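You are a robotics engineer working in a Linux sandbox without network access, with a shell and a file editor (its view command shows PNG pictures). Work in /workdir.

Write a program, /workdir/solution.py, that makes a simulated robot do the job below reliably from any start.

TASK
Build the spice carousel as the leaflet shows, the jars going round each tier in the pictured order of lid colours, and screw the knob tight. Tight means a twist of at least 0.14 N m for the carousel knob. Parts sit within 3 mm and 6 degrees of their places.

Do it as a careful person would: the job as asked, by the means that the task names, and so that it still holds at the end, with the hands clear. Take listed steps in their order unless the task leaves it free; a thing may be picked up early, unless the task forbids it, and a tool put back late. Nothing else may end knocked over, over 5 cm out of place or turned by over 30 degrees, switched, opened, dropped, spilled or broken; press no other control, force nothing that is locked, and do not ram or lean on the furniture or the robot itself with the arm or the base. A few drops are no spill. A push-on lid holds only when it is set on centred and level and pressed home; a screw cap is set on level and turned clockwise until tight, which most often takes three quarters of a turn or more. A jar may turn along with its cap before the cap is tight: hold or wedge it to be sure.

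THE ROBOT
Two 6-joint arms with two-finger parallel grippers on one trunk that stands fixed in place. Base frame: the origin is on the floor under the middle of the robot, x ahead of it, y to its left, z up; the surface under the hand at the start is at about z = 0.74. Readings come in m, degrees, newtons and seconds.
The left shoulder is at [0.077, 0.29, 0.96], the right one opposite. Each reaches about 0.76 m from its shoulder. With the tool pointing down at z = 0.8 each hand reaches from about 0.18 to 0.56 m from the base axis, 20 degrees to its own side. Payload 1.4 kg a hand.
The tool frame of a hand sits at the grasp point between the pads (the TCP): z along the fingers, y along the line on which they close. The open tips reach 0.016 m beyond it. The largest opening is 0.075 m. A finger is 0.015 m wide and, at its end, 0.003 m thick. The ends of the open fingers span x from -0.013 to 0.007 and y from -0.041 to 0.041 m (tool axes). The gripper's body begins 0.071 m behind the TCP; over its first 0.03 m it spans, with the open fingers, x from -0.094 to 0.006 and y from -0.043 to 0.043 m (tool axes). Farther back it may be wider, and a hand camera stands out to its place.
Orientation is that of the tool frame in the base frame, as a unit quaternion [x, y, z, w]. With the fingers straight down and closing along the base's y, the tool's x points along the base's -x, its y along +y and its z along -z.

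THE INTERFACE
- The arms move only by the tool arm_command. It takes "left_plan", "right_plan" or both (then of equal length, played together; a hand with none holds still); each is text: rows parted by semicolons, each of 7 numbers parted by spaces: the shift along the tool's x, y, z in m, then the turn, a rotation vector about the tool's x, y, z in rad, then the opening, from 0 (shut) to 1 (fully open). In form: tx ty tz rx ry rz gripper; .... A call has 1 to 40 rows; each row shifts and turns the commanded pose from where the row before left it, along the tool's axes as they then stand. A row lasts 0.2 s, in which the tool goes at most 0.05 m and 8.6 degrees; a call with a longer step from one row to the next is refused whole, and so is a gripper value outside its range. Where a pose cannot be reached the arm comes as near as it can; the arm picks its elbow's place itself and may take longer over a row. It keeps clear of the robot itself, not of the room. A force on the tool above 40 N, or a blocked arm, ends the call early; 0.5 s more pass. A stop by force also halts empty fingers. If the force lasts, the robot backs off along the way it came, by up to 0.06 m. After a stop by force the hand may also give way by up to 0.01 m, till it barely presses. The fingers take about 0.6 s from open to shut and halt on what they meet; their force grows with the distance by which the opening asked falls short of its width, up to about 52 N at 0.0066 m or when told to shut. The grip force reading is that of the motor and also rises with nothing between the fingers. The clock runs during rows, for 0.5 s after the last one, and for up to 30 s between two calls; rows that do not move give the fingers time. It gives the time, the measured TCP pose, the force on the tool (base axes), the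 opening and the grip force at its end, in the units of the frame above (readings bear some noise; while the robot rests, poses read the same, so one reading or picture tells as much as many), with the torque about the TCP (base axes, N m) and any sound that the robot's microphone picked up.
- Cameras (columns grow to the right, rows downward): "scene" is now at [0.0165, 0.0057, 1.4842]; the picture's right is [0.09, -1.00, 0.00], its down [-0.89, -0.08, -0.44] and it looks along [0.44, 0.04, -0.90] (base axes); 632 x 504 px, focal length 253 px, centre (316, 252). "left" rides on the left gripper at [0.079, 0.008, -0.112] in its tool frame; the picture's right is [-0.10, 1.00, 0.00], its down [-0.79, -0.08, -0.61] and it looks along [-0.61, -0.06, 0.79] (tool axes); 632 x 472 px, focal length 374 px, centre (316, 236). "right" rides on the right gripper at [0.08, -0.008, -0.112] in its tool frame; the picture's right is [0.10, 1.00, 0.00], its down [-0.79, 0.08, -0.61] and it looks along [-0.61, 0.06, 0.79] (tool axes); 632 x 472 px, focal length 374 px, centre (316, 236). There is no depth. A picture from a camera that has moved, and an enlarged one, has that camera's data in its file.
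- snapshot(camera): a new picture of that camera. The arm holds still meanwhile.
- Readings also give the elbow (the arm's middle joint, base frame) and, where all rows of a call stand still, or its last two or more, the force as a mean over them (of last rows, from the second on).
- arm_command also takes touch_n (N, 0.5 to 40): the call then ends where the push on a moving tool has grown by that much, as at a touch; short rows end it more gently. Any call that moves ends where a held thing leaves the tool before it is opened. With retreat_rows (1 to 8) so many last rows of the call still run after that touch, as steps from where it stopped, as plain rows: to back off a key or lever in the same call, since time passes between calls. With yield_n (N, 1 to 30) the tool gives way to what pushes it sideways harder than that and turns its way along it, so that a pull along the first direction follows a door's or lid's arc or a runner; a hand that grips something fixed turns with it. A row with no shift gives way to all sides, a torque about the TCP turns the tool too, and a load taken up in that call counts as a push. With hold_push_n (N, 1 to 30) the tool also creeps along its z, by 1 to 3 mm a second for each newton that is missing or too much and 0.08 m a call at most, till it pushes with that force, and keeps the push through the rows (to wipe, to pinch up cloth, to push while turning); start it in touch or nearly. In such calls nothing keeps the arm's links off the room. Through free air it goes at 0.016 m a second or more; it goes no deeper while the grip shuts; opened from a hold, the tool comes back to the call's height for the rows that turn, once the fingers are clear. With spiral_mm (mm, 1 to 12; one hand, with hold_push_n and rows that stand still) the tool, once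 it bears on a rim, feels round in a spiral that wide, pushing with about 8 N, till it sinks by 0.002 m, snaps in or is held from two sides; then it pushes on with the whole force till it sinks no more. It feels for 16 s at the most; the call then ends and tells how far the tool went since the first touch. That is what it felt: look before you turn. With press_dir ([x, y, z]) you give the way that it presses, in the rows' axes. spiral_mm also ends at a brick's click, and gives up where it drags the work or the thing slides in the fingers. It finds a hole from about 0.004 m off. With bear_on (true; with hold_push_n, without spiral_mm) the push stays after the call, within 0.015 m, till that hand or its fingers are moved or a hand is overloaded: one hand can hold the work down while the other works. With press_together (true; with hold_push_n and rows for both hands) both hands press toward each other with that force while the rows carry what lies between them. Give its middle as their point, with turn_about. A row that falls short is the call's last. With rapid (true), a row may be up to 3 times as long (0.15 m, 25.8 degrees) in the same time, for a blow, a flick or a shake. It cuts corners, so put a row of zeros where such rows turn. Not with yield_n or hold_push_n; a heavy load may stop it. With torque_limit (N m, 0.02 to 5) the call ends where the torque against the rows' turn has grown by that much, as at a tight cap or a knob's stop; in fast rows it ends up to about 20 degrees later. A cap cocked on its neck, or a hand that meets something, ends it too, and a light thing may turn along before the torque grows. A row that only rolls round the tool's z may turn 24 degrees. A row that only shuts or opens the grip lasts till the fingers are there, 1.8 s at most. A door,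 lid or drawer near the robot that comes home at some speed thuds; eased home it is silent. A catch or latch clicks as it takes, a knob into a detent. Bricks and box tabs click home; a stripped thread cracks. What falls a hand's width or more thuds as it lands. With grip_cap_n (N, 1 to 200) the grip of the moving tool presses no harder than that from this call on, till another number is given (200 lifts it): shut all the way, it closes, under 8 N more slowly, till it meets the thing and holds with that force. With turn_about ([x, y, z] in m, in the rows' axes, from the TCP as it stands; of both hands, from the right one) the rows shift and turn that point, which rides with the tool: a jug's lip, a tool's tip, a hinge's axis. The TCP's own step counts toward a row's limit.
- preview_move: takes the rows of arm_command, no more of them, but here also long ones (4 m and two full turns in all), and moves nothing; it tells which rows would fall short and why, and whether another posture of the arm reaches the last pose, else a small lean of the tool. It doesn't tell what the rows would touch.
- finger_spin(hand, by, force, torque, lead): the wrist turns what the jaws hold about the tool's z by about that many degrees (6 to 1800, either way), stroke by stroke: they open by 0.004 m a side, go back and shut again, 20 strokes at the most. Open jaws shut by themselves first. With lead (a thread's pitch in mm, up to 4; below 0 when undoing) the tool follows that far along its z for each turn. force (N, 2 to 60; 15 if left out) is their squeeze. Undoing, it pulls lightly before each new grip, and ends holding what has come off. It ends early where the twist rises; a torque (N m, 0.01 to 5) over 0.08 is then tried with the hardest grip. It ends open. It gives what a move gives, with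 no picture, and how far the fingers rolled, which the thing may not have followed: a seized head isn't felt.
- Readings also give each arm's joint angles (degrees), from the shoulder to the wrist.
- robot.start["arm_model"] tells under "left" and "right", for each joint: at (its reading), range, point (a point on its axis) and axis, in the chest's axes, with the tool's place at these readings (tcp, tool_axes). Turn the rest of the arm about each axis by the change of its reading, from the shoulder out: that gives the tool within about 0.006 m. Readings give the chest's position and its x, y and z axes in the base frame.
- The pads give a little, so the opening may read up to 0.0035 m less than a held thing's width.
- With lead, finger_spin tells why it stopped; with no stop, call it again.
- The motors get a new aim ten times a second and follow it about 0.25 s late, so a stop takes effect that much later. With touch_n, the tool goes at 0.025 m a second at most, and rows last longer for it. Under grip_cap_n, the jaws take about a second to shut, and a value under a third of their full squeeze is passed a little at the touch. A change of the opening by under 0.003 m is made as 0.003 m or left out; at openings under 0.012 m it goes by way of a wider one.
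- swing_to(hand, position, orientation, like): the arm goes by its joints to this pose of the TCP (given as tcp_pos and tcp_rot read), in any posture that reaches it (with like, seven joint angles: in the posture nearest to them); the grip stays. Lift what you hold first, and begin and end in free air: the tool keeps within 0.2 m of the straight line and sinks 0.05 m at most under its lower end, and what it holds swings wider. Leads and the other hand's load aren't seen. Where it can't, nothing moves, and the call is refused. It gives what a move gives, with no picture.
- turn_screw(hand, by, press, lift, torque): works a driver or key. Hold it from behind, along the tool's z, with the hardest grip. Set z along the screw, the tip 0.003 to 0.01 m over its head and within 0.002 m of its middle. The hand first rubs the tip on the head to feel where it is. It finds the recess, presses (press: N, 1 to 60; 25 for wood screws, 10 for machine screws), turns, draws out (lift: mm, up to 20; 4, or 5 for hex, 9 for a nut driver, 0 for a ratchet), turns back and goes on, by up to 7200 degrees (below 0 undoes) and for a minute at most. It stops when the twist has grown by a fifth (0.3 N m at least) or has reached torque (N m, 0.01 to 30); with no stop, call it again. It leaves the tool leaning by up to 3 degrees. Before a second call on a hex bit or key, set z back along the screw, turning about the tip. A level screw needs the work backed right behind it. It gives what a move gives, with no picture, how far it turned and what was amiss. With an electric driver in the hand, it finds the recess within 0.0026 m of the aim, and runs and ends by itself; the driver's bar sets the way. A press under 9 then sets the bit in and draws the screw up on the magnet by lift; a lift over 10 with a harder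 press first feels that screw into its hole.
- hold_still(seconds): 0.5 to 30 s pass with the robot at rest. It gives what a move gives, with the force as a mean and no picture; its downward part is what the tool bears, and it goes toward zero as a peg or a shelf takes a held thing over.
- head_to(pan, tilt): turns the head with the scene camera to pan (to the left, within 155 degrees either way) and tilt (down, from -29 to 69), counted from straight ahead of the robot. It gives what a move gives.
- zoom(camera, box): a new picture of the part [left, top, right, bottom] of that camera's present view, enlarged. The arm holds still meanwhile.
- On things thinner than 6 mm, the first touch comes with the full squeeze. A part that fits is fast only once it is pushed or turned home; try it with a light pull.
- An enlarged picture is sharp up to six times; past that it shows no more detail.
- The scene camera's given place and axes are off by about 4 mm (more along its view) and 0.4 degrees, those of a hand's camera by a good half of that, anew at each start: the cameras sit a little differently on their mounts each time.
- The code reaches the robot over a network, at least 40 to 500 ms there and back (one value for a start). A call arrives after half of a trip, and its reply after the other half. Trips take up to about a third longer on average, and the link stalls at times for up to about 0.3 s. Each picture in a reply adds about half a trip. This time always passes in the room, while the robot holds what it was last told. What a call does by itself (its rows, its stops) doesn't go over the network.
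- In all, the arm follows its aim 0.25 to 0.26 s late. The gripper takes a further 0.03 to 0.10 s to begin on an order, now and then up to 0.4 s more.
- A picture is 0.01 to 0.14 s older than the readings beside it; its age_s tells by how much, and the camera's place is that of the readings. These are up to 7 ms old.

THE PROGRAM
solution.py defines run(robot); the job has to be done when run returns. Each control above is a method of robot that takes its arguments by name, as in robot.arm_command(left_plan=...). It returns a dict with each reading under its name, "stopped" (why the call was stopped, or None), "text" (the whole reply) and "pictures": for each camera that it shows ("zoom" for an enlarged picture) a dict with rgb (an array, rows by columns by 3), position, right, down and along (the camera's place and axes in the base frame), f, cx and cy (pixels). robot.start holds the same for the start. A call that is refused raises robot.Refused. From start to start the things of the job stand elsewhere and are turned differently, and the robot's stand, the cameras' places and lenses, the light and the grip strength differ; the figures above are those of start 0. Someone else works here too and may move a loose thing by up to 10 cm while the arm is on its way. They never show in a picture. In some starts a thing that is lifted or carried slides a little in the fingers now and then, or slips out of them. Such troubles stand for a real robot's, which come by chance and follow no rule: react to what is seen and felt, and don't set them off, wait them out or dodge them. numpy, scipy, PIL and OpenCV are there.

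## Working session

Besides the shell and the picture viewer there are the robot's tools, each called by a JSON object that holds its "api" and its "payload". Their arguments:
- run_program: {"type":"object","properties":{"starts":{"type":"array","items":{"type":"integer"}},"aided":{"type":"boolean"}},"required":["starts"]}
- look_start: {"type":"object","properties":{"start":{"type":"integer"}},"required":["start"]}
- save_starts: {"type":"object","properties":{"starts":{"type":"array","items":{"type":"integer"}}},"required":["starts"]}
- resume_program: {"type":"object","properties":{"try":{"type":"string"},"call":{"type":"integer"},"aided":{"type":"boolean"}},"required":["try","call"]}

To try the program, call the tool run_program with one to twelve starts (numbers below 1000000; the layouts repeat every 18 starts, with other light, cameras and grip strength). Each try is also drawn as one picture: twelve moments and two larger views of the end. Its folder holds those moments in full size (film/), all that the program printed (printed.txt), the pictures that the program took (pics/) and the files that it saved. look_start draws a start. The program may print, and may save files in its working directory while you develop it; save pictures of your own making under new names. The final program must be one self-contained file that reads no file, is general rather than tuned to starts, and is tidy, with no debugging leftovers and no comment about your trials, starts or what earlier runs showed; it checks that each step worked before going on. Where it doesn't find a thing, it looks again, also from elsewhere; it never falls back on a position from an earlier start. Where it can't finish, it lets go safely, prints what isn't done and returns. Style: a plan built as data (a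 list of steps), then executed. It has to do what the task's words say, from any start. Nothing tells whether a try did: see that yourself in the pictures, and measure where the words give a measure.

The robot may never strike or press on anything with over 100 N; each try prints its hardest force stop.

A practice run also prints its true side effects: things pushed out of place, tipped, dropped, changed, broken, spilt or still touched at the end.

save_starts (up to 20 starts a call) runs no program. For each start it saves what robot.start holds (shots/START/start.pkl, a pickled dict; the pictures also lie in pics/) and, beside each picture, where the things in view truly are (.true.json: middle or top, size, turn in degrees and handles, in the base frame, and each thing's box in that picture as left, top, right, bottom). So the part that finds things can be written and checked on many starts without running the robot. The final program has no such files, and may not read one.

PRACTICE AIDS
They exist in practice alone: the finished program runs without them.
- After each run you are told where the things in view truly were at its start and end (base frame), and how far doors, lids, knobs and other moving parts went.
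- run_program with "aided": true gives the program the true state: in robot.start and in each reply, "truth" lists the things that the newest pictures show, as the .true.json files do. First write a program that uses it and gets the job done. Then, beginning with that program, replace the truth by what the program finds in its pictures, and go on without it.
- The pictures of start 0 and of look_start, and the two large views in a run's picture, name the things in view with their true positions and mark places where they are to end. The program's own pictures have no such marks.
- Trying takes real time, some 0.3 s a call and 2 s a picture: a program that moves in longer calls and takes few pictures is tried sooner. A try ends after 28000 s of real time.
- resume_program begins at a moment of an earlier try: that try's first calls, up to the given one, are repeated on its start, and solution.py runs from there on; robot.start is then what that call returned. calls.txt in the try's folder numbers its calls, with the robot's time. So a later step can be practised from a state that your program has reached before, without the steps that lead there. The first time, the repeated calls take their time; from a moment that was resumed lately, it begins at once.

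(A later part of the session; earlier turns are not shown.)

```bash
cd /workdir; cat prog/40_vision.py prog/45_scene.py
```

```text
# ---------------------------------------------------------------------------- pictures

WORKSPACE = ((0.14, 0.80), (-0.64, 0.64))
CELL = 2 * MM
EDGE_BIAS = 0.15 * MM
LOST, SEEN, SURE = 0.45, 0.6, 0.8  # grades: the share of its outline that a part shows
Fit = namedtuple("Fit", "grade count frame motion weight pull")


def camera_pose(picture):
    axes = np.column_stack([picture["right"], picture["down"], picture["along"]])
    return pose(picture["position"], Rotation.from_matrix(axes).as_rotvec())


def likeness(colours, wanted):
    """From 0 to 1; lenient on brightness, strict on hue."""
    ratio = np.log((colours + 0.1) / (np.asarray(wanted, np.float32) + 0.1))
    light = ratio.mean(-1, keepdims=True)
    return np.exp(-((ratio - light) ** 2).sum(-1) / 0.08 - light[..., 0] ** 2 / 0.2)


def contrast(one, other):
    """From 0 to 1, for colours relative to the table's."""
    step = one - other
    light = step.mean(-1, keepdims=True)
    size = np.sqrt(light[..., 0] ** 2 + 2 * ((step - light) ** 2).mean(-1)) / ((one + other).mean(-1) / 2 + 0.25)
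    return size / (size + 0.05)


def best_sample(score, cov, count, random):
    """The draw from a normal distribution that scores best, found by narrowing in on it."""
    values, vectors = np.linalg.eigh(cov)
    root = vectors * np.sqrt(np.maximum(values, 0))
    best = np.zeros(len(cov))
    for width in (1.5, 0.6, 0.25, 0.1):
        draws = np.vstack([best, best + width * random.standard_normal((count, len(cov)))])
        best = draws[(score(draws @ root.T) - 0.002 * (draws**2).sum(1)).argmax()]
    return root @ best


class View:
    """A picture, the camera that took it and the world that it shows."""

    def __init__(self, world, camera, picture):
        self.world, self.camera, self.focal = world, camera, float(picture["f"])
        self.centre = np.array([picture["cx"], picture["cy"]]) - 0.5
        self.image = cv2.GaussianBlur(np.asarray(picture["rgb"], np.float32), (0, 0), 0.7)
        self.screens = world.screens(camera)
        self.refresh()
        table = grid(*[np.arange(*span, 0.015) for span in WORKSPACE], (TABLE,))
        colours = self.colours(table[self.shows(table)])
        self.image /= np.median(colours if len(colours) > 20 else self.image.reshape(-1, 3), 0) + 1

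    def refresh(self):
        self.frame = self.camera.pose()
        self.eye = place_of(self.frame)

    def project(self, points):
        local = (points - self.eye) @ self.frame[:3, :3]
        return self.centre + self.focal * local[..., :2] / np.maximum(local[..., 2:], 1e-4)

    def sample(self, pixels):
        """The colours at an array of pixels; black outside the picture."""
        if not pixels.size:
            return np.zeros(pixels.shape[:-1] + (3,))
        sheet = np.atleast_3d(pixels.clip(-9, 9999).astype(np.float32)).reshape(len(pixels), -1, 2)
        return cv2.remap(self.image, sheet, None, cv2.INTER_LINEAR).reshape(pixels.shape[:-1] + (3,))

    def colours(self, points):
        return self.sample(self.project(points))

    def shows(self, points, ignored=None):
        """Which points lie in the picture with nothing in front of them."""
        pixels = self.project(points)
        shown = ((pixels > 6) & (pixels < np.array(self.image.shape[1::-1]) - 7)).all(1)
        if shown.any():
            for solid in self.screens + [self.world.rods(but=[ignored])]:
                shown[shown] = ~solid.hides(points[shown], self.eye, 2 * MM)
        return shown

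    def edges(self, parts, twist):
        """The outlines in view of parts that twist about the first one: pixels, normals, slopes."""
        pivot = twisted(parts[0].pose(), twist)
        outlines = [part.outline(self, pivot @ inverse(parts[0].pose()) @ part.pose()) for part in parts]
        points, tangents = map(np.vstack, zip(*outlines))
        pixels = self.project(points)
        normals = (self.project(points + 0.1 * MM * tangents) - pixels)[:, ::-1] * (1, -1)
        normals /= norm(normals, axis=1, keepdims=True) + 1e-12
        depth = (points - self.eye) @ self.frame[:3, 2]
        slope = np.c_[self.focal * normals, -(normals * (pixels - self.centre)).sum(1)] / depth[:, None]
        slope = slope @ self.frame[:3, :3].T
        return pixels, normals, np.c_[slope, np.cross(points - place_of(pivot), slope)]

    def across(self, pixels, normals, reach):
        """The contrast at every half pixel along the normals, from -reach to reach."""
        steps = np.arange(-2 * reach - 2, 2 * reach + 3) / 2
        line = pixels[:, None] + steps[:, None] * normals[:, None]
        along = (normals[:, ::-1] * (1, -1))[:, None]
        colours = sum(self.sample(line + shift * along) for shift in (-1.5, 0, 1.5)) / 3
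        return contrast(colours[:, 4:], colours[:, :-4])

    def fit(self, parts, widest=10):
        """Fit the outlines of parts, as one body, near where they are believed to be.

        The search spreads by widest pixels at most. Gives None if too little is in view.
        """
        frame = parts[0].pose()
        pixels, normals, slopes = self.edges(parts, np.zeros(6))
        if len(pixels) < 12:
            return None
        motion = motion_at(place_of(frame), parts[0].motion() - self.camera.motion())
        cov = motion @ self.world.belief.cov @ motion.T + np.diag(spread(0.15, 0.05) ** 2)
        doubt = np.sqrt(((slopes @ cov) * slopes).sum(1).mean())
        width = min(doubt, widest)
        reach = int(3 * width) + 3
        strength, rows = self.across(pixels, normals, reach), np.arange(len(pixels))
        strength = cv2.GaussianBlur(strength, (0, 1), 0.5 + width / 4)

        def score(twists):
            steps = np.rint(2 * (twists @ slopes.T + reach)).astype(int)
            return strength[rows, steps.clip(0, 4 * reach)].mean(1)

        twist = best_sample(score, cov * (width / doubt) ** 2, 400, self.world.random)
        unit = np.hypot(0.7, 0.2 * MM * self.focal / norm(place_of(frame) - self.eye))
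        for blurs in ((5, 4, 3, 2.5, 2), (2, 1.5, 1, 1)):
            pixels, normals, slopes = self.edges(parts, twist)
            if len(pixels) < 12:
                return None
            offsets, heights = peaks(self.across(pixels, normals, 8))
            offsets += (slopes @ twist)[:, None]
            for blur in np.minimum(blurs, 1 + width) * unit:
                weights = heights**2 * np.exp(-((offsets - (slopes @ twist)[:, None]) / blur) ** 2 / 2)
                found = np.take_along_axis(offsets, weights.argmax(1)[:, None], 1)[:, 0]
                weights = weights.max(1)
                trust = slopes.T * weights / (unit**2 * np.sqrt(weights.sum() + 1))
                weight, pull = trust @ slopes, trust @ found
                twist = np.linalg.solve(inverse(cov) + weight, pull)
        # An edge's own bias does not average out, and it tells most on distance and turn.
        grade = np.minimum(weights / 0.2, 1).mean()
        ray, bias = place_of(frame) - self.eye, EDGE_BIAS * (1 + 15 * max(0, SURE - grade))
        floor = block_diag(np.eye(3) + outer(ray, ray) / parts[0].size ** 2, np.eye(3) / parts[0].size ** 2)
        soft = inverse(np.eye(6) + bias**2 * weight @ floor)
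        return Fit(grade, len(pixels), twisted(frame, twist), motion, soft @ weight, soft @ pull)

    def accept(self, fit, share=1):
        self.world.belief.update(fit.motion, fit.weight, fit.pull, share)
        self.refresh()

    def calibrate(self, marks):
        fit = self.fit([marks])
        if fit.grade > SEEN:
            self.accept(fit)

    def count(self, part):
        """How many points of a part's outline are in view."""
        return len(part.outline(self, part.pose())[0])

    def align(self):
        """Bring a hand's camera into line with the outlines of all parts at rest at once."""
        parts = sorted(self.world.resting(), key=self.count, reverse=True)
        for widest, share in ((20, 0), (5, 0.03)):
            fit = self.fit(parts, widest)
            if fit:
                self.accept(fit, share)

    def align_colours(self):
        """Bring a hand's camera roughly into line with the colours of the parts on the table."""
        parts = [part for part in self.world.known() if part.upright() and not part.parent]
        points = np.vstack([carry(part.pose(), face_points(part.shape)) for part in parts])
        wanted = np.repeat([part.colours[0] for part in parts], len(points) // len(parts), 0)
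        motion = motion_at(self.eye, self.camera.motion())
        columns, rows = (np.arange(0, size, 8) for size in self.image.shape[1::-1])
        rays = carry(self.frame, 0.2 * grid((columns - self.centre[0]) / self.focal,
                                            (rows - self.centre[1]) / self.focal, (1,)))
        covered = np.any([block.hides(rays, self.eye, 2 * MM) for block in self.camera.parent.blocks()[:-2]], 0)
        free = np.pad(~covered.reshape(len(columns), len(rows)), 1)

        def score(twists):
            seen = self.project(carry(self.frame @ inverse(twisted(self.frame, twists)), points))
            cells = (seen / 8 + 1.5).clip(0, np.array(free.shape) - 1).astype(int)
            return ((likeness(self.sample(seen), wanted) - 0.3) * free[cells[..., 0], cells[..., 1]]).sum(1) / 20

        twist = best_sample(score, motion @ self.world.belief.cov @ motion.T, 4000, self.world.random)
        weight = np.diag(spread(0.1, 0.02) ** -2)
        self.accept(Fit(1, 0, None, motion, weight, weight @ twist), share=0.002)

    def flat(self, height):
        """The picture laid on the workspace at some height."""
        xs, ys = (np.arange(*span, CELL) for span in WORKSPACE)
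        return self.colours(grid(xs, ys, (TABLE + height,)).reshape(len(xs), len(ys), 3))

    def standing_spots(self, shape, parts):
        """Poses at which the picture shows a top face like that of one of some parts."""
        height, inner, rim = shape.face
        image = self.flat(height)
        insides = [slid(image, inner * way) for way in circle(12)]
        edge = sum(contrast(inside, slid(image, (rim + 3 * MM) * way)) ** 2
                   for inside, way in zip(insides, circle(12))) / 12
        mean = sum(insides) / 12
        even = 1 - sum(contrast(inside, mean) ** 2 for inside in insides) / 12
        places = {tuple(place) for part in parts for place, _ in summits(edge * even * likeness(mean, part.colours[0]))}
        turns = np.arange(0, 60, 10) * DEG if shape is SHAPES["turntable"] else [0]
        return [pose(place, turn * Z) for place in places for turn in turns]

    def lying_spots(self, part):
        """Poses at which the picture shows the colours of a part on its side."""
        shape, ways = part.shape, circle(36)
        image, scores = self.flat(shape.radius), 1
        for (bottom, top, radius), colour in zip(shape.bands, part.colours):
            alike = cv2.blur(likeness(image, colour) ** 0.5, (5, 5))
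            for height in np.linspace(bottom, top, 3):
                scores = scores * np.array([slid(alike, (height - shape.height / 2) * way) for way in ways])
        return [pose(place, scores[:, i, j].argmax() * 2 * np.pi / len(ways) * Z) @ shape.lying()
                for place, (i, j) in summits(scores.max(0))]

    def resemblance(self, part, frame):
        """From 0 to 1, how well the colours that the picture has at a pose go with a part."""
        eye, shape = place_of(inverse(frame) @ self.frame), part.shape
        facing = circle(24)[circle(24) @ eye > 0.75 * norm(eye[:2])]
        patches = [(outer(np.linspace(bottom, top, 8), Z)[:, None] + radius * facing).reshape(-1, 3)
                   for bottom, top, radius in shape.bands]
        patches = [points[~shape.rods.hides(points, eye, 0)] for points in patches]
        if frame[2, 2] > 0.7:
            patches[:1] = [face_points(shape)]
        scores = []
        for points, colour in zip(patches, part.colours):
            points = carry(frame, points)
            points = points[self.shows(points, part)]
            if len(points) >= 5:
                scores.append(likeness(np.median(self.colours(points), 0), colour))
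            elif not scores:
                return 0
        return np.average(scores, weights=(2, 1)[:len(scores)]) ** 0.5

    def leaflet(self):
        """The pose of the leaflet's board, and how well its drawings match there."""
        points = carry(LEAN, np.array([(0, y, z) for y, z, _ in DRAWINGS]))
        best = (0, None)
        for heading in np.arange(-16, 17, 2) * DEG:
            for x in np.arange(0.45, 0.85, 3 * MM):
                frames = pose(grid((x,), np.arange(-0.3, 0.3, 3 * MM), (TABLE,)), heading * Z)
                scores = likeness(self.colours(carry(frames, points)), [c for *_, c in DRAWINGS]).mean(1)
                best = max(best, (scores.max(), frames[scores.argmax()]), key=lambda pair: pair[0])
        return best


def face_points(shape):
    return shape.face[0] * Z + shape.face[1] * circle(8)


def peaks(strength):
    """The sub-pixel offsets and the heights of the maxima of contrast rows; other heights are 0."""
    before, middle, after = strength[:, :-2], strength[:, 1:-1], strength[:, 2:]
    top = (middle >= before) & (middle > after) & (middle > 0.2)
    steps = (np.arange(middle.shape[1]) - middle.shape[1] // 2) / 2
    return steps + top * (after - before) / 4 / np.maximum(2 * middle - before - after, 1e-6), top * middle


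def slid(image, shift):
    """A workspace image in which each cell holds what lies a shift away from it."""
    matrix = np.array([(1, 0, -shift[1] / CELL), (0, 1, -shift[0] / CELL)])
    return cv2.warpAffine(image, matrix, image.shape[1::-1], borderMode=cv2.BORDER_REPLICATE)


def summits(scores, count=5):
    """The places and cells of a workspace image's highest local maxima."""
    cells = np.argwhere((scores == maximum_filter(scores, 11)) & (scores > 0.01))
    cells = cells[np.argsort(-scores[tuple(cells.T)])[:count]]
    return [(np.r_[np.array(WORKSPACE)[:, 0] + CELL * cell, TABLE], cell) for cell in cells]


SLIDE = spread((5, 0.2, 5), (1, 9, 1))


class World:
    """The parts, the cameras and the arms as they are believed to be."""

    def __init__(self):
        self.belief, self.random = Belief(), np.random.default_rng(0)
        self.hands, self.leaflet = [], []
        self.sides = -ROOM, ROOM  # walls may stand beyond these
        self.unrest = 0  # chance in the choice of poses, so that a second attempt differs from the first
        names = ["foot"] + [name for action, name in PLAN if action in ("thread", "load")]
        self.parts = [Part(self.belief, name) for name in names]
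        self.foot = self.parts[0]

    def known(self):
        return [part for part in self.parts if part.known]

    def missing(self):
        return [part for part in self.parts if not part.known]

    def resting(self):
        return [part for part in self.known() if part.parent not in self.hands]

    def loose(self):
        return [part for part in self.parts[1:] if not part.parent]

    def rods(self, but=()):
        rows = [part.rods().rows for part in self.known() if part not in but]
        return Rods(np.vstack(rows) if rows else [])

    def screens(self, camera):
        """All but the parts that can stand in a camera's way."""
        solids = [PLATE, *self.leaflet]
        for hand in self.hands:
            solids += hand.blocks()[:-2] if camera.parent is hand else hand.blocks() + [hand.limbs()]
        return solids

    def is_free(self, part, frame, gap=-4 * MM):
        """Whether there is room on the table for a part at a pose."""
        middle = carry(frame, part.shape.middle)
        gaps = [norm((other.middle() - middle)[0, :2]) - other.shape.radius
                for other in self.known() if other is not part and not other.parent]
        gaps += [board.distance(middle)[0] for board in self.leaflet]
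        return min(gaps, default=1) - part.shape.radius > gap

    def check(self, view):
        """Refine the belief by all that a view shows. Returns the grades of the parts in view.

        A loose part that has gone from its place counts as missing from then on.
        """
        grades = {}
        for part in sorted(self.known(), key=view.count, reverse=True):
            fit = view.fit([part])
            if fit and fit.grade < SURE and (part.parent or part is self.foot):
                fit = self.refit(view, part, fit)
            if fit:
                grades[part] = fit.grade
                if fit.grade > SEEN:
                    view.accept(fit)
                elif fit.grade < LOST and fit.count > 25 and not part.parent and part is not self.foot:
                    part.known = False
        return grades

    def check_from_hand(self, view):
        """The same for a hand's view. If it fits poorly, try whether the arm is not where it is believed to be."""
        start, offers = self.state(), []
        for steps in ([], [view.align], [view.align_colours, view.align]):
            self.restore(*start, view)
            if steps:
                view.camera.parent.unlearn()
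            for step in steps:
                step()
            grades = self.check(view)
            rated = [(grade, view.count(part) + 1) for part, grade in grades.items() if part.parent not in self.hands]
            worth = sum(grade * count for grade, count in rated) / sum(count for _, count in rated) if rated else 1
            offers.append((worth - 0.06 * bool(steps), grades, self.state()))
            if worth > SURE:
                break
        _, grades, state = max(offers, key=lambda offer: offer[0])
        self.restore(*state, view)
        return grades

    def state(self):
        return self.belief.mean.copy(), self.belief.cov.copy(), self.known()

    def restore(self, mean, cov, known, view):
        self.belief.mean, self.belief.cov = mean.copy(), cov.copy()
        for part in self.parts:
            part.known = part in known
        view.refresh()

    def refit(self, view, part, fit):
        """A better fit, if a part has slid in the fingers or has been pushed or spun."""
        if part.parent in self.hands:
            deviations = SLIDE
        elif part is self.foot and not view.camera.parent:
            deviations = spread((6, 6, 0), 0)
        elif part.name == "turntable":
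            deviations = spread(0, (0, 0, 10))
        else:
            return fit
        cov = self.belief.cov.copy()
        part.loosen(deviations)
        wide = view.fit([part], widest=30)
        if wide and wide.grade > max(fit.grade + 0.08, SEEN):
            return wide
        self.belief.cov = cov
        return fit

    def search(self, view):
        """Look for the missing parts all over a view."""
        for shape in sorted(SHAPES.values(), key=lambda shape: -shape.radius):
            parts = [part for part in self.missing() if part.shape is shape]
            if not parts:
                continue
            frames = view.standing_spots(shape, parts)
            frames += [frame for part in parts if len(shape.bands) for frame in view.lying_spots(part)]
            offers = [self.rate(view, parts, frame) for frame in frames if self.is_free(parts[0], frame)]
            spots = []
            for worths, frame in sorted(offers, key=lambda offer: -offer[0].max()):
                apart = [norm(carry(frame, shape.middle) - carry(other, shape.middle)) for _, other in spots]
                if worths.max() > 0.3 and min(apart, default=1) > 1.8 * shape.radius:
                    spots.append((worths, frame))
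            table = np.reshape([worths for worths, _ in spots], (-1, len(parts)))
            for i, j in zip(*linear_sum_assignment(table, maximize=True)):
                parts[j].attach(None, spots[i][1], ON_TABLE)
                fit = view.fit([parts[j]], widest=2)
                if table[i, j] > 0.3 and fit and fit.grade > SEEN:
                    parts[j].known = True
                    view.accept(fit)

    def rate(self, view, parts, frame):
        """How much the picture near a pose looks like each of some like parts, and the pose that fits best."""
        parts[0].attach(None, frame, ON_TABLE)
        fit = view.fit(parts[:1], widest=3 * MM * view.focal / norm(place_of(frame) - view.eye))
        if not fit or fit.grade < SEEN:
            return np.zeros(len(parts)), frame
        ray = place_of(fit.frame) - view.eye
        place = view.eye + ray * (frame[2, 3] - view.eye[2]) / ray[2]
        frame = twisted(frame, np.r_[place - place_of(frame), turn_of(fit.frame @ inverse(frame)) * Z])
        return fit.grade * np.array([view.resemblance(part, fit.frame) for part in parts]), frame
```

```bash
cd /workdir; cat prog/50_planning.py prog/60_arm.py; cat dev/spy.py dev/x8.py; cat rec.py ed.py
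```

```text
# ---------------------------------------------------------------------------- planning

class Trouble(Exception):
    """A step did not go as it should."""


class Tight(Trouble):
    """A turn has met the torque that was to end it."""


LIMIT_SLACK = 4 * DEG
TILTS = np.arange(-35, 66, 5) * DEG
HEADINGS = np.arange(0, 360, 10) * DEG
LIFTS = np.array([0, 30, 60, 90]) * MM
SPARE = 8 * MM  # room beside a part for each finger as it comes
LOOSE = 4 * MM  # the same as it lets go

# One way for a hand to be at a part: the tool's pose, and how high and which way it can rise from there.
Stance = namedtuple("Stance", "cost tool lift slanted")
NO_STANCE = Stance(np.inf, None, 0, False)


def grips(shape, frame):
    """Ways to take a part that stands or lies at a pose: a cost, and tool poses that all hold it alike."""
    if frame[2, 2] > 0.7:
        for tips, tilt in grid(shape.tips, TILTS):
            tool = tool_turn(0, tilt) @ pose(-PAD)
            tool = raised(tool, tips - carry(tool, FINGER[0])[:, 2].min())
            yield (tilt - 12 * DEG) ** 2 + (tips < shape.tips[0]), frame @ pose(turn=outer(HEADINGS, Z)) @ tool
        return
    holds = [(rank, quarter, band[:2].mean()) for rank, band in enumerate(shape.bands) for quarter in (0, 2)]
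    holds += [(1, quarter, shape.height / 2) for quarter in (1, 3) if shape.height < 60 * MM]
    for rank, quarter, level in holds:
        between = carry(frame, outer([level], Z))[0]
        for tilt, lean in grid(np.arange(-45, 46, 5), (0,) if quarter % 2 else (0, -20, 20)) * DEG:
            tool = tool_turn(bearing(frame[:, 2]) + quarter * np.pi / 2, tilt)
            tool = pose(between, lean * frame[:3, 2]) @ tool @ pose(-PAD)
            finger = FINGER[0] + (shape.width(inverse(tool) @ frame) / 2 + SPARE) * Y
            lowest = carry(tool, np.vstack([finger, finger * (1, -1, 1)]))[:, 2].min()
            short = max(0, TABLE + 2.5 * MM - lowest) / -tool[2, 2]
            yield 0.3 * tilt**2 + 2 * abs(lean) + rank + (short / (5 * MM)) ** 2, (tool @ pose(-short * Z))[None]


def holding_tools(held, place, headings=HEADINGS, lean=0):
    """The tool's poses, for some headings, that have a held part at a place, leaning by an angle."""
    down = tool_turn(0, 0)
    axis = (down @ held)[:3, 2]
    side = np.cross(axis, Z)
    righting = pose(turn=side / (norm(side) + 1e-12) * (np.arccos(axis[2].clip(-1, 1)) - lean))
    tools = pose(turn=outer(headings, Z)) @ righting @ down
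    return pose(place - place_of(tools @ held)) @ tools


def heading_of(tool):
    return bearing(tool[:, 1]) - np.pi / 2


class Room:
    """What one arm has to keep clear of, and the search for poses and paths that do."""

    def __init__(self, world, hand, opening, load=None, but=(), extra=()):
        self.world, self.hand = world, hand
        self.skin = self.gripper = hand.skin(opening)
        if load:
            self.skin = np.vstack([self.skin, carry(load.local(), load.shape.skin)])
        self.rods = np.vstack([world.rods(but=[load, *but]).rows, PLINTHS.rows, *extra])
        self.blocks = [PLATE, *world.leaflet]

    def distance(self, points):
        """From each point to the nearest thing but the table, up to 0.1 m."""
        ends, reach = self.rods[:, :6].reshape(-1, 2, 3), self.rods[:, 6:] + 0.1
        near = ((ends.min(1) - reach < points.max(0)) & (ends.max(1) + reach > points.min(0))).all(1)
        gaps = [solid.distance(points) for solid in [Rods(self.rods[near]), *self.blocks]]
        right, left = self.world.sides
        return np.min(gaps + [points[:, 1] - right, left - points[:, 1]], 0).clip(max=0.1)

    def clearance(self, joints, at_table=False):
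        """The room around the arm and under the hand; at the table the fingertips do not count for that."""
        frames = self.hand.frames(joints)
        skin, places = carry(frames[6], self.skin), place_of(frames)
        limbs = np.vstack([np.linspace(places[2], places[3], 5), np.linspace(places[3], places[4], 3)])
        around = min(self.distance(skin).min(), self.distance(limbs).min() - 0.06,
                     self.hand.keep_out(joints, self.gripper)[0] + 3 * MM)
        return around, skin[self.skin[:, 2] < (-40 * MM if at_table else 1), 2].min() - TABLE

    def stance(self, tools, lifts=LIFTS, needed=2, slanted=False):
        """The best of some tool poses, each reached down through the first lifts at least."""
        joints = self.hand.solve(raised(tools[:, None], lifts, slanted))
        slacks = np.minimum.accumulate(slack(joints), 1)
        costs = np.exp(-slacks / (6 * DEG)) + 0.15 * np.arange(len(lifts))[::-1] + 0.05 * joints[:, :1, 5] ** 2
        costs += self.world.random.uniform(0, self.world.unrest, (len(tools), 1))
        costs[~(slacks > LIMIT_SLACK)] = costs[:, :needed - 1] = np.inf
        best = NO_STANCE
        for i in np.argsort(costs.min(1)):
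            gap, crowding = np.inf, 0
            for k, posture in enumerate(joints[i]):
                if costs[i, k:].min() + crowding >= best.cost:
                    break
                gap = min(gap, *self.clearance(posture, at_table=True))
                crowding = 4 * np.exp(-gap / (5 * MM)) if gap > 2 * MM else np.inf
                if costs[i, k] + crowding < best.cost:
                    best = Stance(costs[i, k] + crowding, tools[i], lifts[k], slanted)
        return best

    def path(self, goal):
        """Postures from here to a goal: the straight way in the joints, bulged as little as will do.

        If it can, the hand passes above the height of the loose parts, as these may be moved meanwhile.
        """
        shares = (1 - np.cos(np.linspace(0, np.pi, 41))) / 2
        straight = self.hand.joints + outer(shares, goal - self.hand.joints)
        ends = np.array([self.clearance(joints) for joints in straight[[0, -1]]]) - 3 * MM
        bulges = self.world.random.normal((0, -12, -6, 0, 0, 0), (10, 14, 16, 10, 5, 5), (200, 6)) * DEG
        bulges[:, 3] -= bulges[:, 1] + bulges[:, 2]
        bulges = np.vstack([np.zeros(6), bulges[np.argsort(norm(bulges, axis=1))]])
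        order = np.argsort(np.arange(len(shares)) % 5 != 2, kind="stable")
        for margins, slopes in (((25, 85), (0.2, 0.5)), ((15, 75), (0.1, 0.3)), ((10, 15), (0.05, 0.1))):
            for bulge in bulges:
                path = straight + outer(np.sqrt(np.sin(np.pi * shares).clip(0)), bulge)
                path[1:-1] = path[1:-1].clip(LOWEST + LIMIT_SLACK, HIGHEST - LIMIT_SLACK)
                places = place_of(self.hand.frames(path)[:, 6])
                away = norm(places[:, None] - places[[0, -1]], axis=2)
                wanted = np.minimum((ends + outer(away, slopes)).min(1), np.array(margins) * MM)
                if all((self.clearance(path[i]) > wanted[i]).all() for i in order):
                    return path
        raise Trouble("there is no clear way for the arm")

# ---------------------------------------------------------------------------- moving an arm

def posture_read(hand, reply):
    """The joints from a reply, their coarse angles refined by the tool's pose."""
    swing, shoulder, _, elbow, pitch, bend, roll = reply[f"{hand.side}_joint angles"]
    sign = hand.sign
    joints = np.array([-sign * swing, shoulder, elbow - 90, pitch - 90, sign * (bend - 90), sign * roll]) * DEG
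    tool = pose(reply[f"{hand.side}_tcp_pos"], Rotation.from_quat(reply[f"{hand.side}_tcp_rot"]).as_rotvec())
    frames = chain(hand.base, joints)
    miss = np.r_[place_of(tool) - place_of(frames[6]), turn_of(tool @ inverse(frames[6]))]
    weight = 0.04 * DEG / spread(0.1, 0.05)
    slopes = joint_twists(frames, place_of(tool)) * weight[:, None]
    return joints + np.linalg.solve(slopes.T @ slopes + np.eye(6), slopes.T @ (miss * weight))


class Arm(Hand):
    """Moves an arm whose joints stick until the aim leads them by their friction band."""

    BAND = np.array([0.5, 0.35, 0.5, 0.85, 0.75, 0.87]) * DEG
    BAND_GROWTH = np.array([0, 0.125, 0.11, 0.35, 1, 0]) * DEG  # for each N m that the joint bears
    SOFTNESS = np.repeat([0.72, 5.7], 3) * DEG  # for each N m
    SHAKE = np.array([1, 1, -1, 1, 1, 1])  # with these signs a shake moves the fingertips least

    def __init__(self, robot, world, side):
        super().__init__(world.belief, side)
        self.robot, self.world = robot, world
        self.load = None  # the part in the hand
        self.way_out = None  # among the parts: the height that the tool has to rise to first, and whether slanted
        self.friction = np.ones(6)  # of this arm, relative to the usual
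        self.bias, self.asked = np.zeros(6), FULL_OPENING
        self.read(robot.start)
        self.aim = self.joints
        mount = inverse(chain(self.base, self.joints)[6]) @ camera_pose(robot.start["pictures"][side])
        self.camera = Body(world.belief, self, mount, spread(2, 0.2))
        self.parked = np.array([50 * self.sign, -12, 12, -8, 0, 0]) * DEG

    def read(self, reply):
        self.joints, self.opening = posture_read(self, reply), reply[f"{self.side}_width"]
        self.belief.forget(self.play, self.PLAY)

    def band(self, joints):
        return self.friction * (self.BAND + self.BAND_GROWTH * abs(gravity_torques(chain(self.base, joints))))

    def droop(self, joints):
        """How far beyond their aim the joints come to rest under the arm's and the load's weight."""
        frames, weight = chain(self.base, joints), self.load.shape.weight if self.load else 0
        lift = joint_twists(frames, place_of(frames[..., 6:, :, :]))[..., 2, :]
        return self.bias + self.SOFTNESS * (0.04 * gravity_torques(frames) - weight * lift)

    def anchor(self, joints):
        """Give the motors an absolute aim, close to where they are, for the rows to count from."""
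        self.aim = self.allowed(joints)
        tool = chain(self.base, self.aim)[6]
        turn = Rotation.from_matrix(tool[:3, :3]).as_quat()
        try:
            self.read(self.robot.swing_to(hand=self.side, position=place_of(tool).tolist(), orientation=turn.tolist()))
        except self.robot.Refused:
            pass

    def allowed(self, aim):
        """The nearest aim that the controller follows without falling short."""
        gap, way = self.keep_out(aim, self.skin(max(self.opening, self.asked)))
        shifted = solve_joints(self.base, pose(-gap * way) @ chain(self.base, aim)[6]) if gap < 0 else aim
        return np.clip(aim if np.isnan(shifted).any() else shifted, LOWEST + DEG / 2, HIGHEST - DEG / 2)

    def send(self, aims, **options):
        """Play one row for each aim, or more where a row would be too long."""
        longest = spread(48, 8.3)[2:4] * (2.9 if options.get("rapid") else 1)
        rows = []
        for aim in map(self.allowed, aims):
            for count in range(2, 99):
                tools = chain(self.base, np.linspace(self.aim, aim, count))[:, 6]
                steps = inverse(tools[:-1]) @ tools[1:]
                steps = np.c_[place_of(steps), turn_of(steps)]
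                if (norm(steps.reshape(-1, 2, 3), axis=2) < longest).all():
                    break
            rows += [" ".join(f"{x:.7f}" for x in (*step, self.asked / FULL_OPENING)) for step in steps]
            self.aim = aim
        for first in range(0, len(rows), 40):
            try:
                reply = self.robot.arm_command(**{f"{self.side}_plan": ";".join(rows[first:first + 40])}, **options)
                self.read(reply)
                stop = reply["stopped"] or "out of reach" in reply["text"] and "out of reach"
            except self.robot.Refused as refusal:
                stop = str(refusal)
            if stop:
                self.anchor(self.joints)
                raise (Tight if "torque grew" in stop else Trouble)(f"the {self.side} arm was stopped: {stop}")

    def follow(self, path, pace, free=True, **options):
        """Go through postures at a pace (m for each row), each joint led by its friction band."""
        places = place_of(chain(self.base, path)[:, 6])
        steps = np.maximum(norm(np.diff(places, axis=0), axis=1), 0.25 * abs(np.diff(path, axis=0)).max(1))
        way = np.r_[0, np.cumsum(steps + 1e-9)]
        marks = way[-1] * (1 - np.cos(np.linspace(0, np.pi, 3 + int(way[-1] / pace)))) / 2
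        postures = np.column_stack([np.interp(marks, way, angles) for angles in path.T])
        reached, lead, aims = path[0].copy(), np.zeros(6), postures - self.droop(postures)
        for i in range(1, len(postures)):
            ahead = postures[min(i + 1, len(postures) - 1)]
            moving = abs(ahead - reached) > 0.15 * DEG
            lead[moving], reached[moving] = np.sign(ahead - reached)[moving], postures[i, moving]
            aims[i] += lead * self.band(postures[i])
        self.send([*aims[1:], aims[-1], aims[-1], path[-1] - self.droop(path[-1])], **options)
        if free:
            sure = lead * (path[-1] - postures[len(postures) // 2]) > 1.5 * DEG
            lag = lead * (path[-1] - self.joints) / self.band(path[-1])
            self.friction = (self.friction * (1 + 0.15 * sure * lag.clip(-1, 1))).clip(0.5, 1.8)

    def travel(self, goal):
        """Go to a posture by a way that is clear."""
        path = Room(self.world, self, max(self.opening, self.asked), self.load).path(goal)
        self.bias = np.zeros(6)
        self.belief.loosen(self.offsets, self.PLAY / 3)
        self.follow(path, 0.03)
        self.anchor(self.aim)

    def posture(self, tool):
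        joints = self.solve(tool)
        if np.min(slack(joints)) < DEG:
            raise Trouble("a pose is out of reach")
        return joints

    def glide(self, tool, pace=0.012, free=True):
        """Take the tool along a straight line."""
        here = self.pose()
        twist = np.r_[place_of(tool) - place_of(here), turn_of(tool @ inverse(here))]
        path = self.posture(twisted(here, outer(np.linspace(0, 1, 12)[1:], twist)))
        self.follow(np.vstack([self.joints, path]), pace, free)

    def dive(self, tool, slanted=False):
        """Go down among the parts."""
        self.way_out = self.pose()[2, 3], slanted
        self.glide(tool)

    def rise(self):
        """Come up from among the parts."""
        if self.way_out:
            here, (height, slanted) = self.pose(), self.way_out
            tools = raised(here, np.linspace(0, max(0, height - here[2, 3]), 9), slanted)
            reached = np.cumprod(slack(self.solve(tools)) > 1.5 * DEG).sum()
            if reached > 1:
                self.glide(tools[reached - 1])
            self.way_out = None

    def settle(self, tool, rows=16, free=True):
        """Come to a pose close by, under a fading shake of the aim that undoes the friction."""
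        goal = self.posture(tool)
        band, droop = self.band(goal), self.droop(goal)
        centres = goal + outer(np.linspace(1, -1, rows).clip(0), self.joints - goal) * (not free)
        shake = np.linspace(1.55, 0.7, rows) * np.resize([1, 1, -1, -1], rows)
        self.send([*(centres - droop + outer(shake, self.SHAKE * band)), goal - droop], rapid=True)
        if free:
            self.bias = (self.bias + 0.5 * (self.joints - goal)).clip(-band / 3, band / 3)

    def open(self, width):
        self.asked = min(width, FULL_OPENING)
        self.send([self.aim] * 3)

    def shut(self, force):
        self.asked = 0
        self.send([self.aim] * 5, grip_cap_n=force)



# ======================================================================== development harness
import pickle, time, traceback, json, os
np.set_printoptions(precision=2, suppress=True, linewidth=200)
_NAMES={'chili':'red','paprika':'orange','turmeric':'yellow','cumin':'brown','pepper':'black','garlic':'white','oregano':'green','mint':'teal','thyme':'blue','sumac':'purple','ginger':'pink','sage':'grey'}
def _name(n):
    w=n.split()
    return _NAMES.get(w[0]) or next((k for k in ('foot','turntable','collar','spacer','knob') if k in w),n)
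_LOG=open('dev.txt','w');_S=dict(n=0,t=0,truth=[],rec=[])
def say(*a): print(*a,file=_LOG,flush=True)
class Spy:
    def __init__(s,r): s._r=r;s.start=r.start;s.Refused=r.Refused
    def __getattr__(s,name):
        f=getattr(s._r,name)
        def call(**k):
            _S['n']+=1
            try: r=f(**k)
            except s.Refused as e: say('#%d %s REFUSED %s'%(_S['n'],name,e));raise
            _S['t']=r.get('time_s',_S['t'])
            if r.get('truth'): _S['truth']=r['truth'];_S['tn']=_S['n']
            _S['rec'].append((_S['n'],name,k,{**r,'pictures':{c:{**p,'rgb':cv2.imencode('.jpg',np.asarray(p['rgb']),[1,97,cv2.IMWRITE_JPEG_SAMPLING_FACTOR,cv2.IMWRITE_JPEG_SAMPLING_FACTOR_444])[1]} for c,p in r.get('pictures',{}).items()}}))
            for l in r.get('text','').split('\n'):
                if 'leant' in l: print('LEANT',_S['n'],l)
            if name not in('snapshot','zoom'):
                h=k.get('hand') or ('left' if 'left_plan' in k else 'right')
                o={a:(b.count(';')+1 if a.endswith('plan') else b) for a,b in k.items() if a not in('position','orientation')}
                x={a:b for a,b in r.items() if b and not a.startswith(('left_','right_','chest','head','time_s','text','pictures','truth','left joints','right joints'))}
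                say('#%d %.1fs %s %s F%s T%s w%.1f g%.0f'%(_S['n'],_S['t'],name,o,r.get(h+'_wrist_force'),r.get(h+'_torque'),r.get(h+'_width',0)/MM,r.get(h+'_finger_force',0)),x or '')
            return r
        return call
def _overlay(v,parts,grades):
    im=(np.clip(v.image*.62,0,1)**.8*255).astype(np.uint8);sc=1.5 if im.shape[1]<1000 else 1
    if sc!=1: im=cv2.resize(im,None,fx=sc,fy=sc,interpolation=cv2.INTER_CUBIC)
    for p in parts:
        u,n,s=v.edges([p],np.zeros(6))
        for x in u: cv2.circle(im,tuple(((x+.5)*sc*16-8).astype(int)),14,(0,255,0) if grades.get(p,1)>SEEN else (255,0,255),-1,cv2.LINE_AA,4)
        if len(u): cv2.putText(im,p.name+(' %.2f'%grades[p] if p in grades else ''),tuple((u.max(0)*sc).astype(int)),0,.45,(0,0,255),1)
    return im
def _truth_of(p):
    T=_S['truth'];T=T['things'] if isinstance(T,dict) else T
    c=[t for t in T if _name(t['name'])==p.name]
    return min(c,key=lambda t:norm(p.middle()[0]-t['centre'])) if c else None
def _wrap(cls,name,after=None,before=None):
    f=getattr(cls,name)
    def g(self,*a,**k):
        if before: before(self,*a,**k)
        r=f(self,*a,**k)
        if after: after(self,r,*a,**k)
        return r
    setattr(cls,name,g)
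def _after_take_in(world,grades,view,*a,**k):
    job=_S['job'];grades=grades or {}
    cam=view.camera.parent.side if view.camera.parent else 'scene'
    cv2.imwrite('ov_%04d.jpg'%_S['n'],_overlay(view,job.world.known(),grades)[...,::-1],[1,80])
    say('#%d view %s:'%(_S['n'],cam),' '.join('%s %.2f'%(p.name,g) for p,g in grades.items()),'| missing',[p.name for p in job.world.missing()])
    if _S.get('tn')==_S['n']:
        out=[]
        for p in [job.world.foot]+[a.load for a in job.arms if a.load]+[_S.get('part')]:
            t=p and _truth_of(p)
            if t and p.name not in [o[0] for o in out]: out.append((p.name,(p.middle()[0]-t['centre'])/MM,'tilt %.1f/%s'%(np.arccos(p.pose()[2,2].clip(-1,1))/DEG,t['tilt']),t['centre'],t['yaw']))
        say('      belief-truth',*[x for o in out for x in o])
_plain_check=World.check
def _check(w,v):
    g=_plain_check(w,v);_S['checks']=_S.get('checks',0)+1
    if not v.camera.parent: _after_take_in(w,g,v)
    return g
World.check=_check
_wrap(World,'check_from_hand',lambda w,g,v:(_after_take_in(w,g,v),_S['checks']>1 and say('      REALIGN tries',_S['checks'])),lambda w,v:_S.update(checks=0))
def _before_search(w,v): _S['miss']=w.missing()
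def _after_search(w,r,v):
    if _S['miss']:
        say('#%d search found'%_S['n'],[(p.name,(place_of(p.pose())[:2]/MM).round().tolist(),'' if p.upright() else 'lying') for p in _S['miss'] if p.known],'missing',[p.name for p in w.missing()])
        cv2.imwrite('ov_%04ds.jpg'%_S['n'],_overlay(v,w.known(),{})[...,::-1],[1,80])
_wrap(World,'search',_after_search,_before_search)
_wrap(View,'leaflet',lambda v,r:say('leaflet',r[0],place_of(r[1]),turn_of(r[1])/DEG))
_wrap(Job,'prepare',before=lambda job:_S.update(job=job))
_print=print
def print(*a,**k):
    _print(*a,**k)
    if 'file' not in k: say('PRINT',*a)
_wrap(Arm,'follow',lambda a,r,path,*x,**k:say('      follow',a.side,'q',a.joints/DEG,'err',(a.joints-path[-1])/DEG,'mm',(place_of(chain(a.base,a.joints)[6])-place_of(chain(a.base,path[-1])[6]))/MM,'fric',a.friction))
_wrap(Arm,'settle',lambda a,r,tool,*x,**k:say('      settle',a.side,'err',(a.joints-a.solve(tool))/DEG,'mm',(place_of(a.pose())-place_of(tool))/MM,'bias',a.bias/DEG))
def _after_choose(job,c,part,*a,**k):
    _S['part']=part
    say('   choice',part.name,c.arm and '%s cost %.2f tilt %.0f head %.0f lift %.0f'%(c.arm.side,c.cost,np.arcsin(-c.stance.tool[2,0])/DEG,heading_of(c.stance.tool)/DEG,c.stance.lift/MM))
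def _before_take(job,part,arm,st):
    _S['part']=part
    say('   choice',part.name,'%s cost %.2f tilt %.0f head %.0f lift %.0f slant %d'%(arm.side,st.cost,np.arcsin(-st.tool[2,0])/DEG,heading_of(st.tool)/DEG,st.lift/MM,st.slanted),'at',place_of(part.pose())/MM)
_wrap(Job,'grasp',before=_before_take)
_wrap(Job,'spin',before=lambda job,tier,turn:say('   SPIN %.0f'%(turn/DEG)))
_wrap(Job,'bring',before=lambda job,arm,st,*a,**k:say('   bring cost %.2f tilt %.0f head %.0f lift %.0f'%(st.cost,np.arcsin(-st.tool[2,0])/DEG,heading_of(st.tool)/DEG,st.lift/MM),'to',place_of(st.tool@arm.load.local())/MM))
class _P(pickle.Pickler):
    def persistent_id(s,o):
        if isinstance(o,Spy): return 'robot'
        if isinstance(o,type) and globals().get(o.__name__) is o: return 'cls '+o.__name__
        if isinstance(o,Shape): return 'shape '+next(k for k,v in SHAPES.items() if v is o)
class _U(pickle.Unpickler):
    def persistent_load(s,i):
        return s.robot if i=='robot' else globals()[i[4:]] if i.startswith('cls') else SHAPES[i[6:]]
def save_state(job,tag):
    with open('state_%04d.pkl'%_S['n'],'wb') as f: _P(f).dump(job)
    say('=== state at call',_S['n'],tag,'t=%.0f cpu=%.0f'%(_S['t'],time.process_time()))
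def load_state(spy,path):
    u=_U(open(path,'rb'));u.robot=spy;_S['n']=int(path[-8:-4]);_S['job']=u.load();return _S['job']
_wrap(Job,'do',before=lambda job,*a:save_state(job,a))
_real_run=run
def run(robot):
    spy=Spy(robot)
    try: (globals().get('experiment') or _real_run)(spy)
    except Exception:
        say(traceback.format_exc());print(traceback.format_exc().splitlines()[-1])
    finally:
        pickle.dump([(0,'start',{},robot.start)]+_S['rec'],open('rec.pkl','wb'));print('calls',_S['n'],'t',_S['t'],'cpu %.0f'%time.process_time())
def tell(job,tag):
    T=job.robot.snapshot(camera='scene')['truth'];T=T['things'] if isinstance(T,dict) else T
    say('TELL',tag,*[(t['name'][:12],t['centre'],t['yaw'],t['tilt']) for t in T if t['centre'][2]>.82 or 'turntable' in t['name']],'belief %.1f'%(bearing(job.stack[3].pose()[:,0])/DEG))
def experiment(robot):
    job = load_state(robot,'/workdir/runs/022_start13/state_0620.pkl');job.world.sides=(-.58,.57)
    for a in job.arms: a.parked=np.array([50*a.sign,-12,12,-8,0,0])*DEG
    tell(job,'before')
    _wrap(Job,'spin',lambda j,*a:tell(j,'after'))
    job.spin(job.stack[3],80*DEG)
    for step in PLAN[-5:]: job.do(*step)
    job.finish()
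exec(open('/workdir/lib.py').read())
NAMES={'chili':'red','paprika':'orange','turmeric':'yellow','cumin':'brown','pepper':'black','garlic':'white','oregano':'green','mint':'teal','thyme':'blue','sumac':'purple','ginger':'pink','sage':'grey'}
def tname(n):
    w=n.split()
    return NAMES.get(w[0]) or next((k for k in ('foot','turntable','collar','spacer','knob') if k in w),n)
def load(run):
    R=pickle.load(open(f'/workdir/runs/{run}/rec.pkl','rb'))
    return R
def pic(p):
    return {**p,'rgb':cv2.imdecode(p['rgb'],1) if np.ndim(p['rgb'])<3 else p['rgb']}
class _U(pickle.Unpickler):
    def persistent_load(s,i):
        return None if i=='robot' else globals()[i[4:]] if i.startswith('cls') else SHAPES[i[6:]]
def state(run,n): return _U(open(f'/workdir/runs/{run}/state_{n:04d}.pkl','rb')).load()
def sub(p,a,b):
    p='/workdir/'+(p if '/' in p else __import__('glob').glob('/workdir/prog/'+p+'*')[0][9:]);s=open(p).read();assert s.count(a)==1,(p,a,s.count(a));open(p,'w').write(s.replace(a,b))
def between(p,a,b,new):
    p='/workdir/'+(p if '/' in p else __import__('glob').glob('/workdir/prog/'+p+'*')[0][9:]);s=open(p).read();assert s.count(a)==1,(p,a,s.count(a));i=s.index(a);j=s.index(b,i) if b else len(s);open(p,'w').write(s[:i]+new+s[j:])
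```

```bash
cd /workdir; ls runs | tail -30; d=$(ls -d runs/023*); grep -n "PRINT\|SPIN\|=== state\|TELL" $d/dev.txt | cut -c1-260
```

```text
014_start0
015_start1
015_start11
015_start12
015_start2
015_start6
015_start9
016_start10
016_start12
016_start13
016_start14
016_start15
016_start16
016_start17
016_start3
016_start4
016_start5
016_start8
017_start0
017_start3
017_start5
018_start0
018_start5
019_start5
020_start5
021_start5
022_start1
022_start13
022_start4
023_start13
1:TELL before ('carousel foo', [0.539, -0.075, 0.834], 5.0, 0) ('jar turntabl', [0.539, -0.075, 0.79], 97.0, 0) ('brass collar', [0.539, -0.075, 0.906], -7.0, 2) ('jar turntabl', [0.539, -0.075, 0.88], -54.0, 2) ('ginger jar', [0.532, -0.018, 0.898], 11.0, 2) 
2:   SPIN 80
36:TELL after ('carousel foo', [0.539, -0.075, 0.834], 5.0, 0) ('jar turntabl', [0.539, -0.075, 0.79], 98.0, 0) ('brass collar', [0.539, -0.075, 0.906], 68.0, 2) ('jar turntabl', [0.539, -0.075, 0.88], 22.0, 2) ('ginger jar', [0.482, -0.067, 0.898], 86.0, 2) (
37:=== state at call 640 ('load', 'purple') t=1407 cpu=6
78:=== state at call 661 ('load', 'blue') t=1448 cpu=12
79:   SPIN 80
111:PRINT load blue: the purple part is not seen in its place
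170:=== state at call 713 ('load', 'teal') t=1571 cpu=31
228:=== state at call 748 ('load', 'green') t=1639 cpu=42
229:   SPIN 80
241:PRINT load green: the blue part has been moved
242:   SPIN 80
266:TELL after ('carousel foo', [0.539, -0.075, 0.834], 5.0, 0) ('jar turntabl', [0.539, -0.075, 0.79], 99.0, 0) ('brass collar', [0.54, -0.075, 0.906], -144.0, 0) ('jar turntabl', [0.54, -0.075, 0.88], 170.0, 0) ('mint jar', [0.495, -0.038, 0.899], 45.0, 0) (
267:   SPIN 80
299:TELL after ('carousel foo', [0.539, -0.075, 0.834], 6.0, 0) ('jar turntabl', [0.539, -0.075, 0.79], 100.0, 0) ('brass collar', [0.539, -0.075, 0.906], -65.0, 0) ('jar turntabl', [0.539, -0.076, 0.88], -111.0, 0) ('mint jar', [0.495, -0.113, 0.899], 125.0, 
338:PRINT load green: the green jar did not go into its ring
404:=== state at call 842 ('inspect', 'upper tier') t=1887 cpu=76
420:PRINT calls 850 t 1894.6 cpu 79
```

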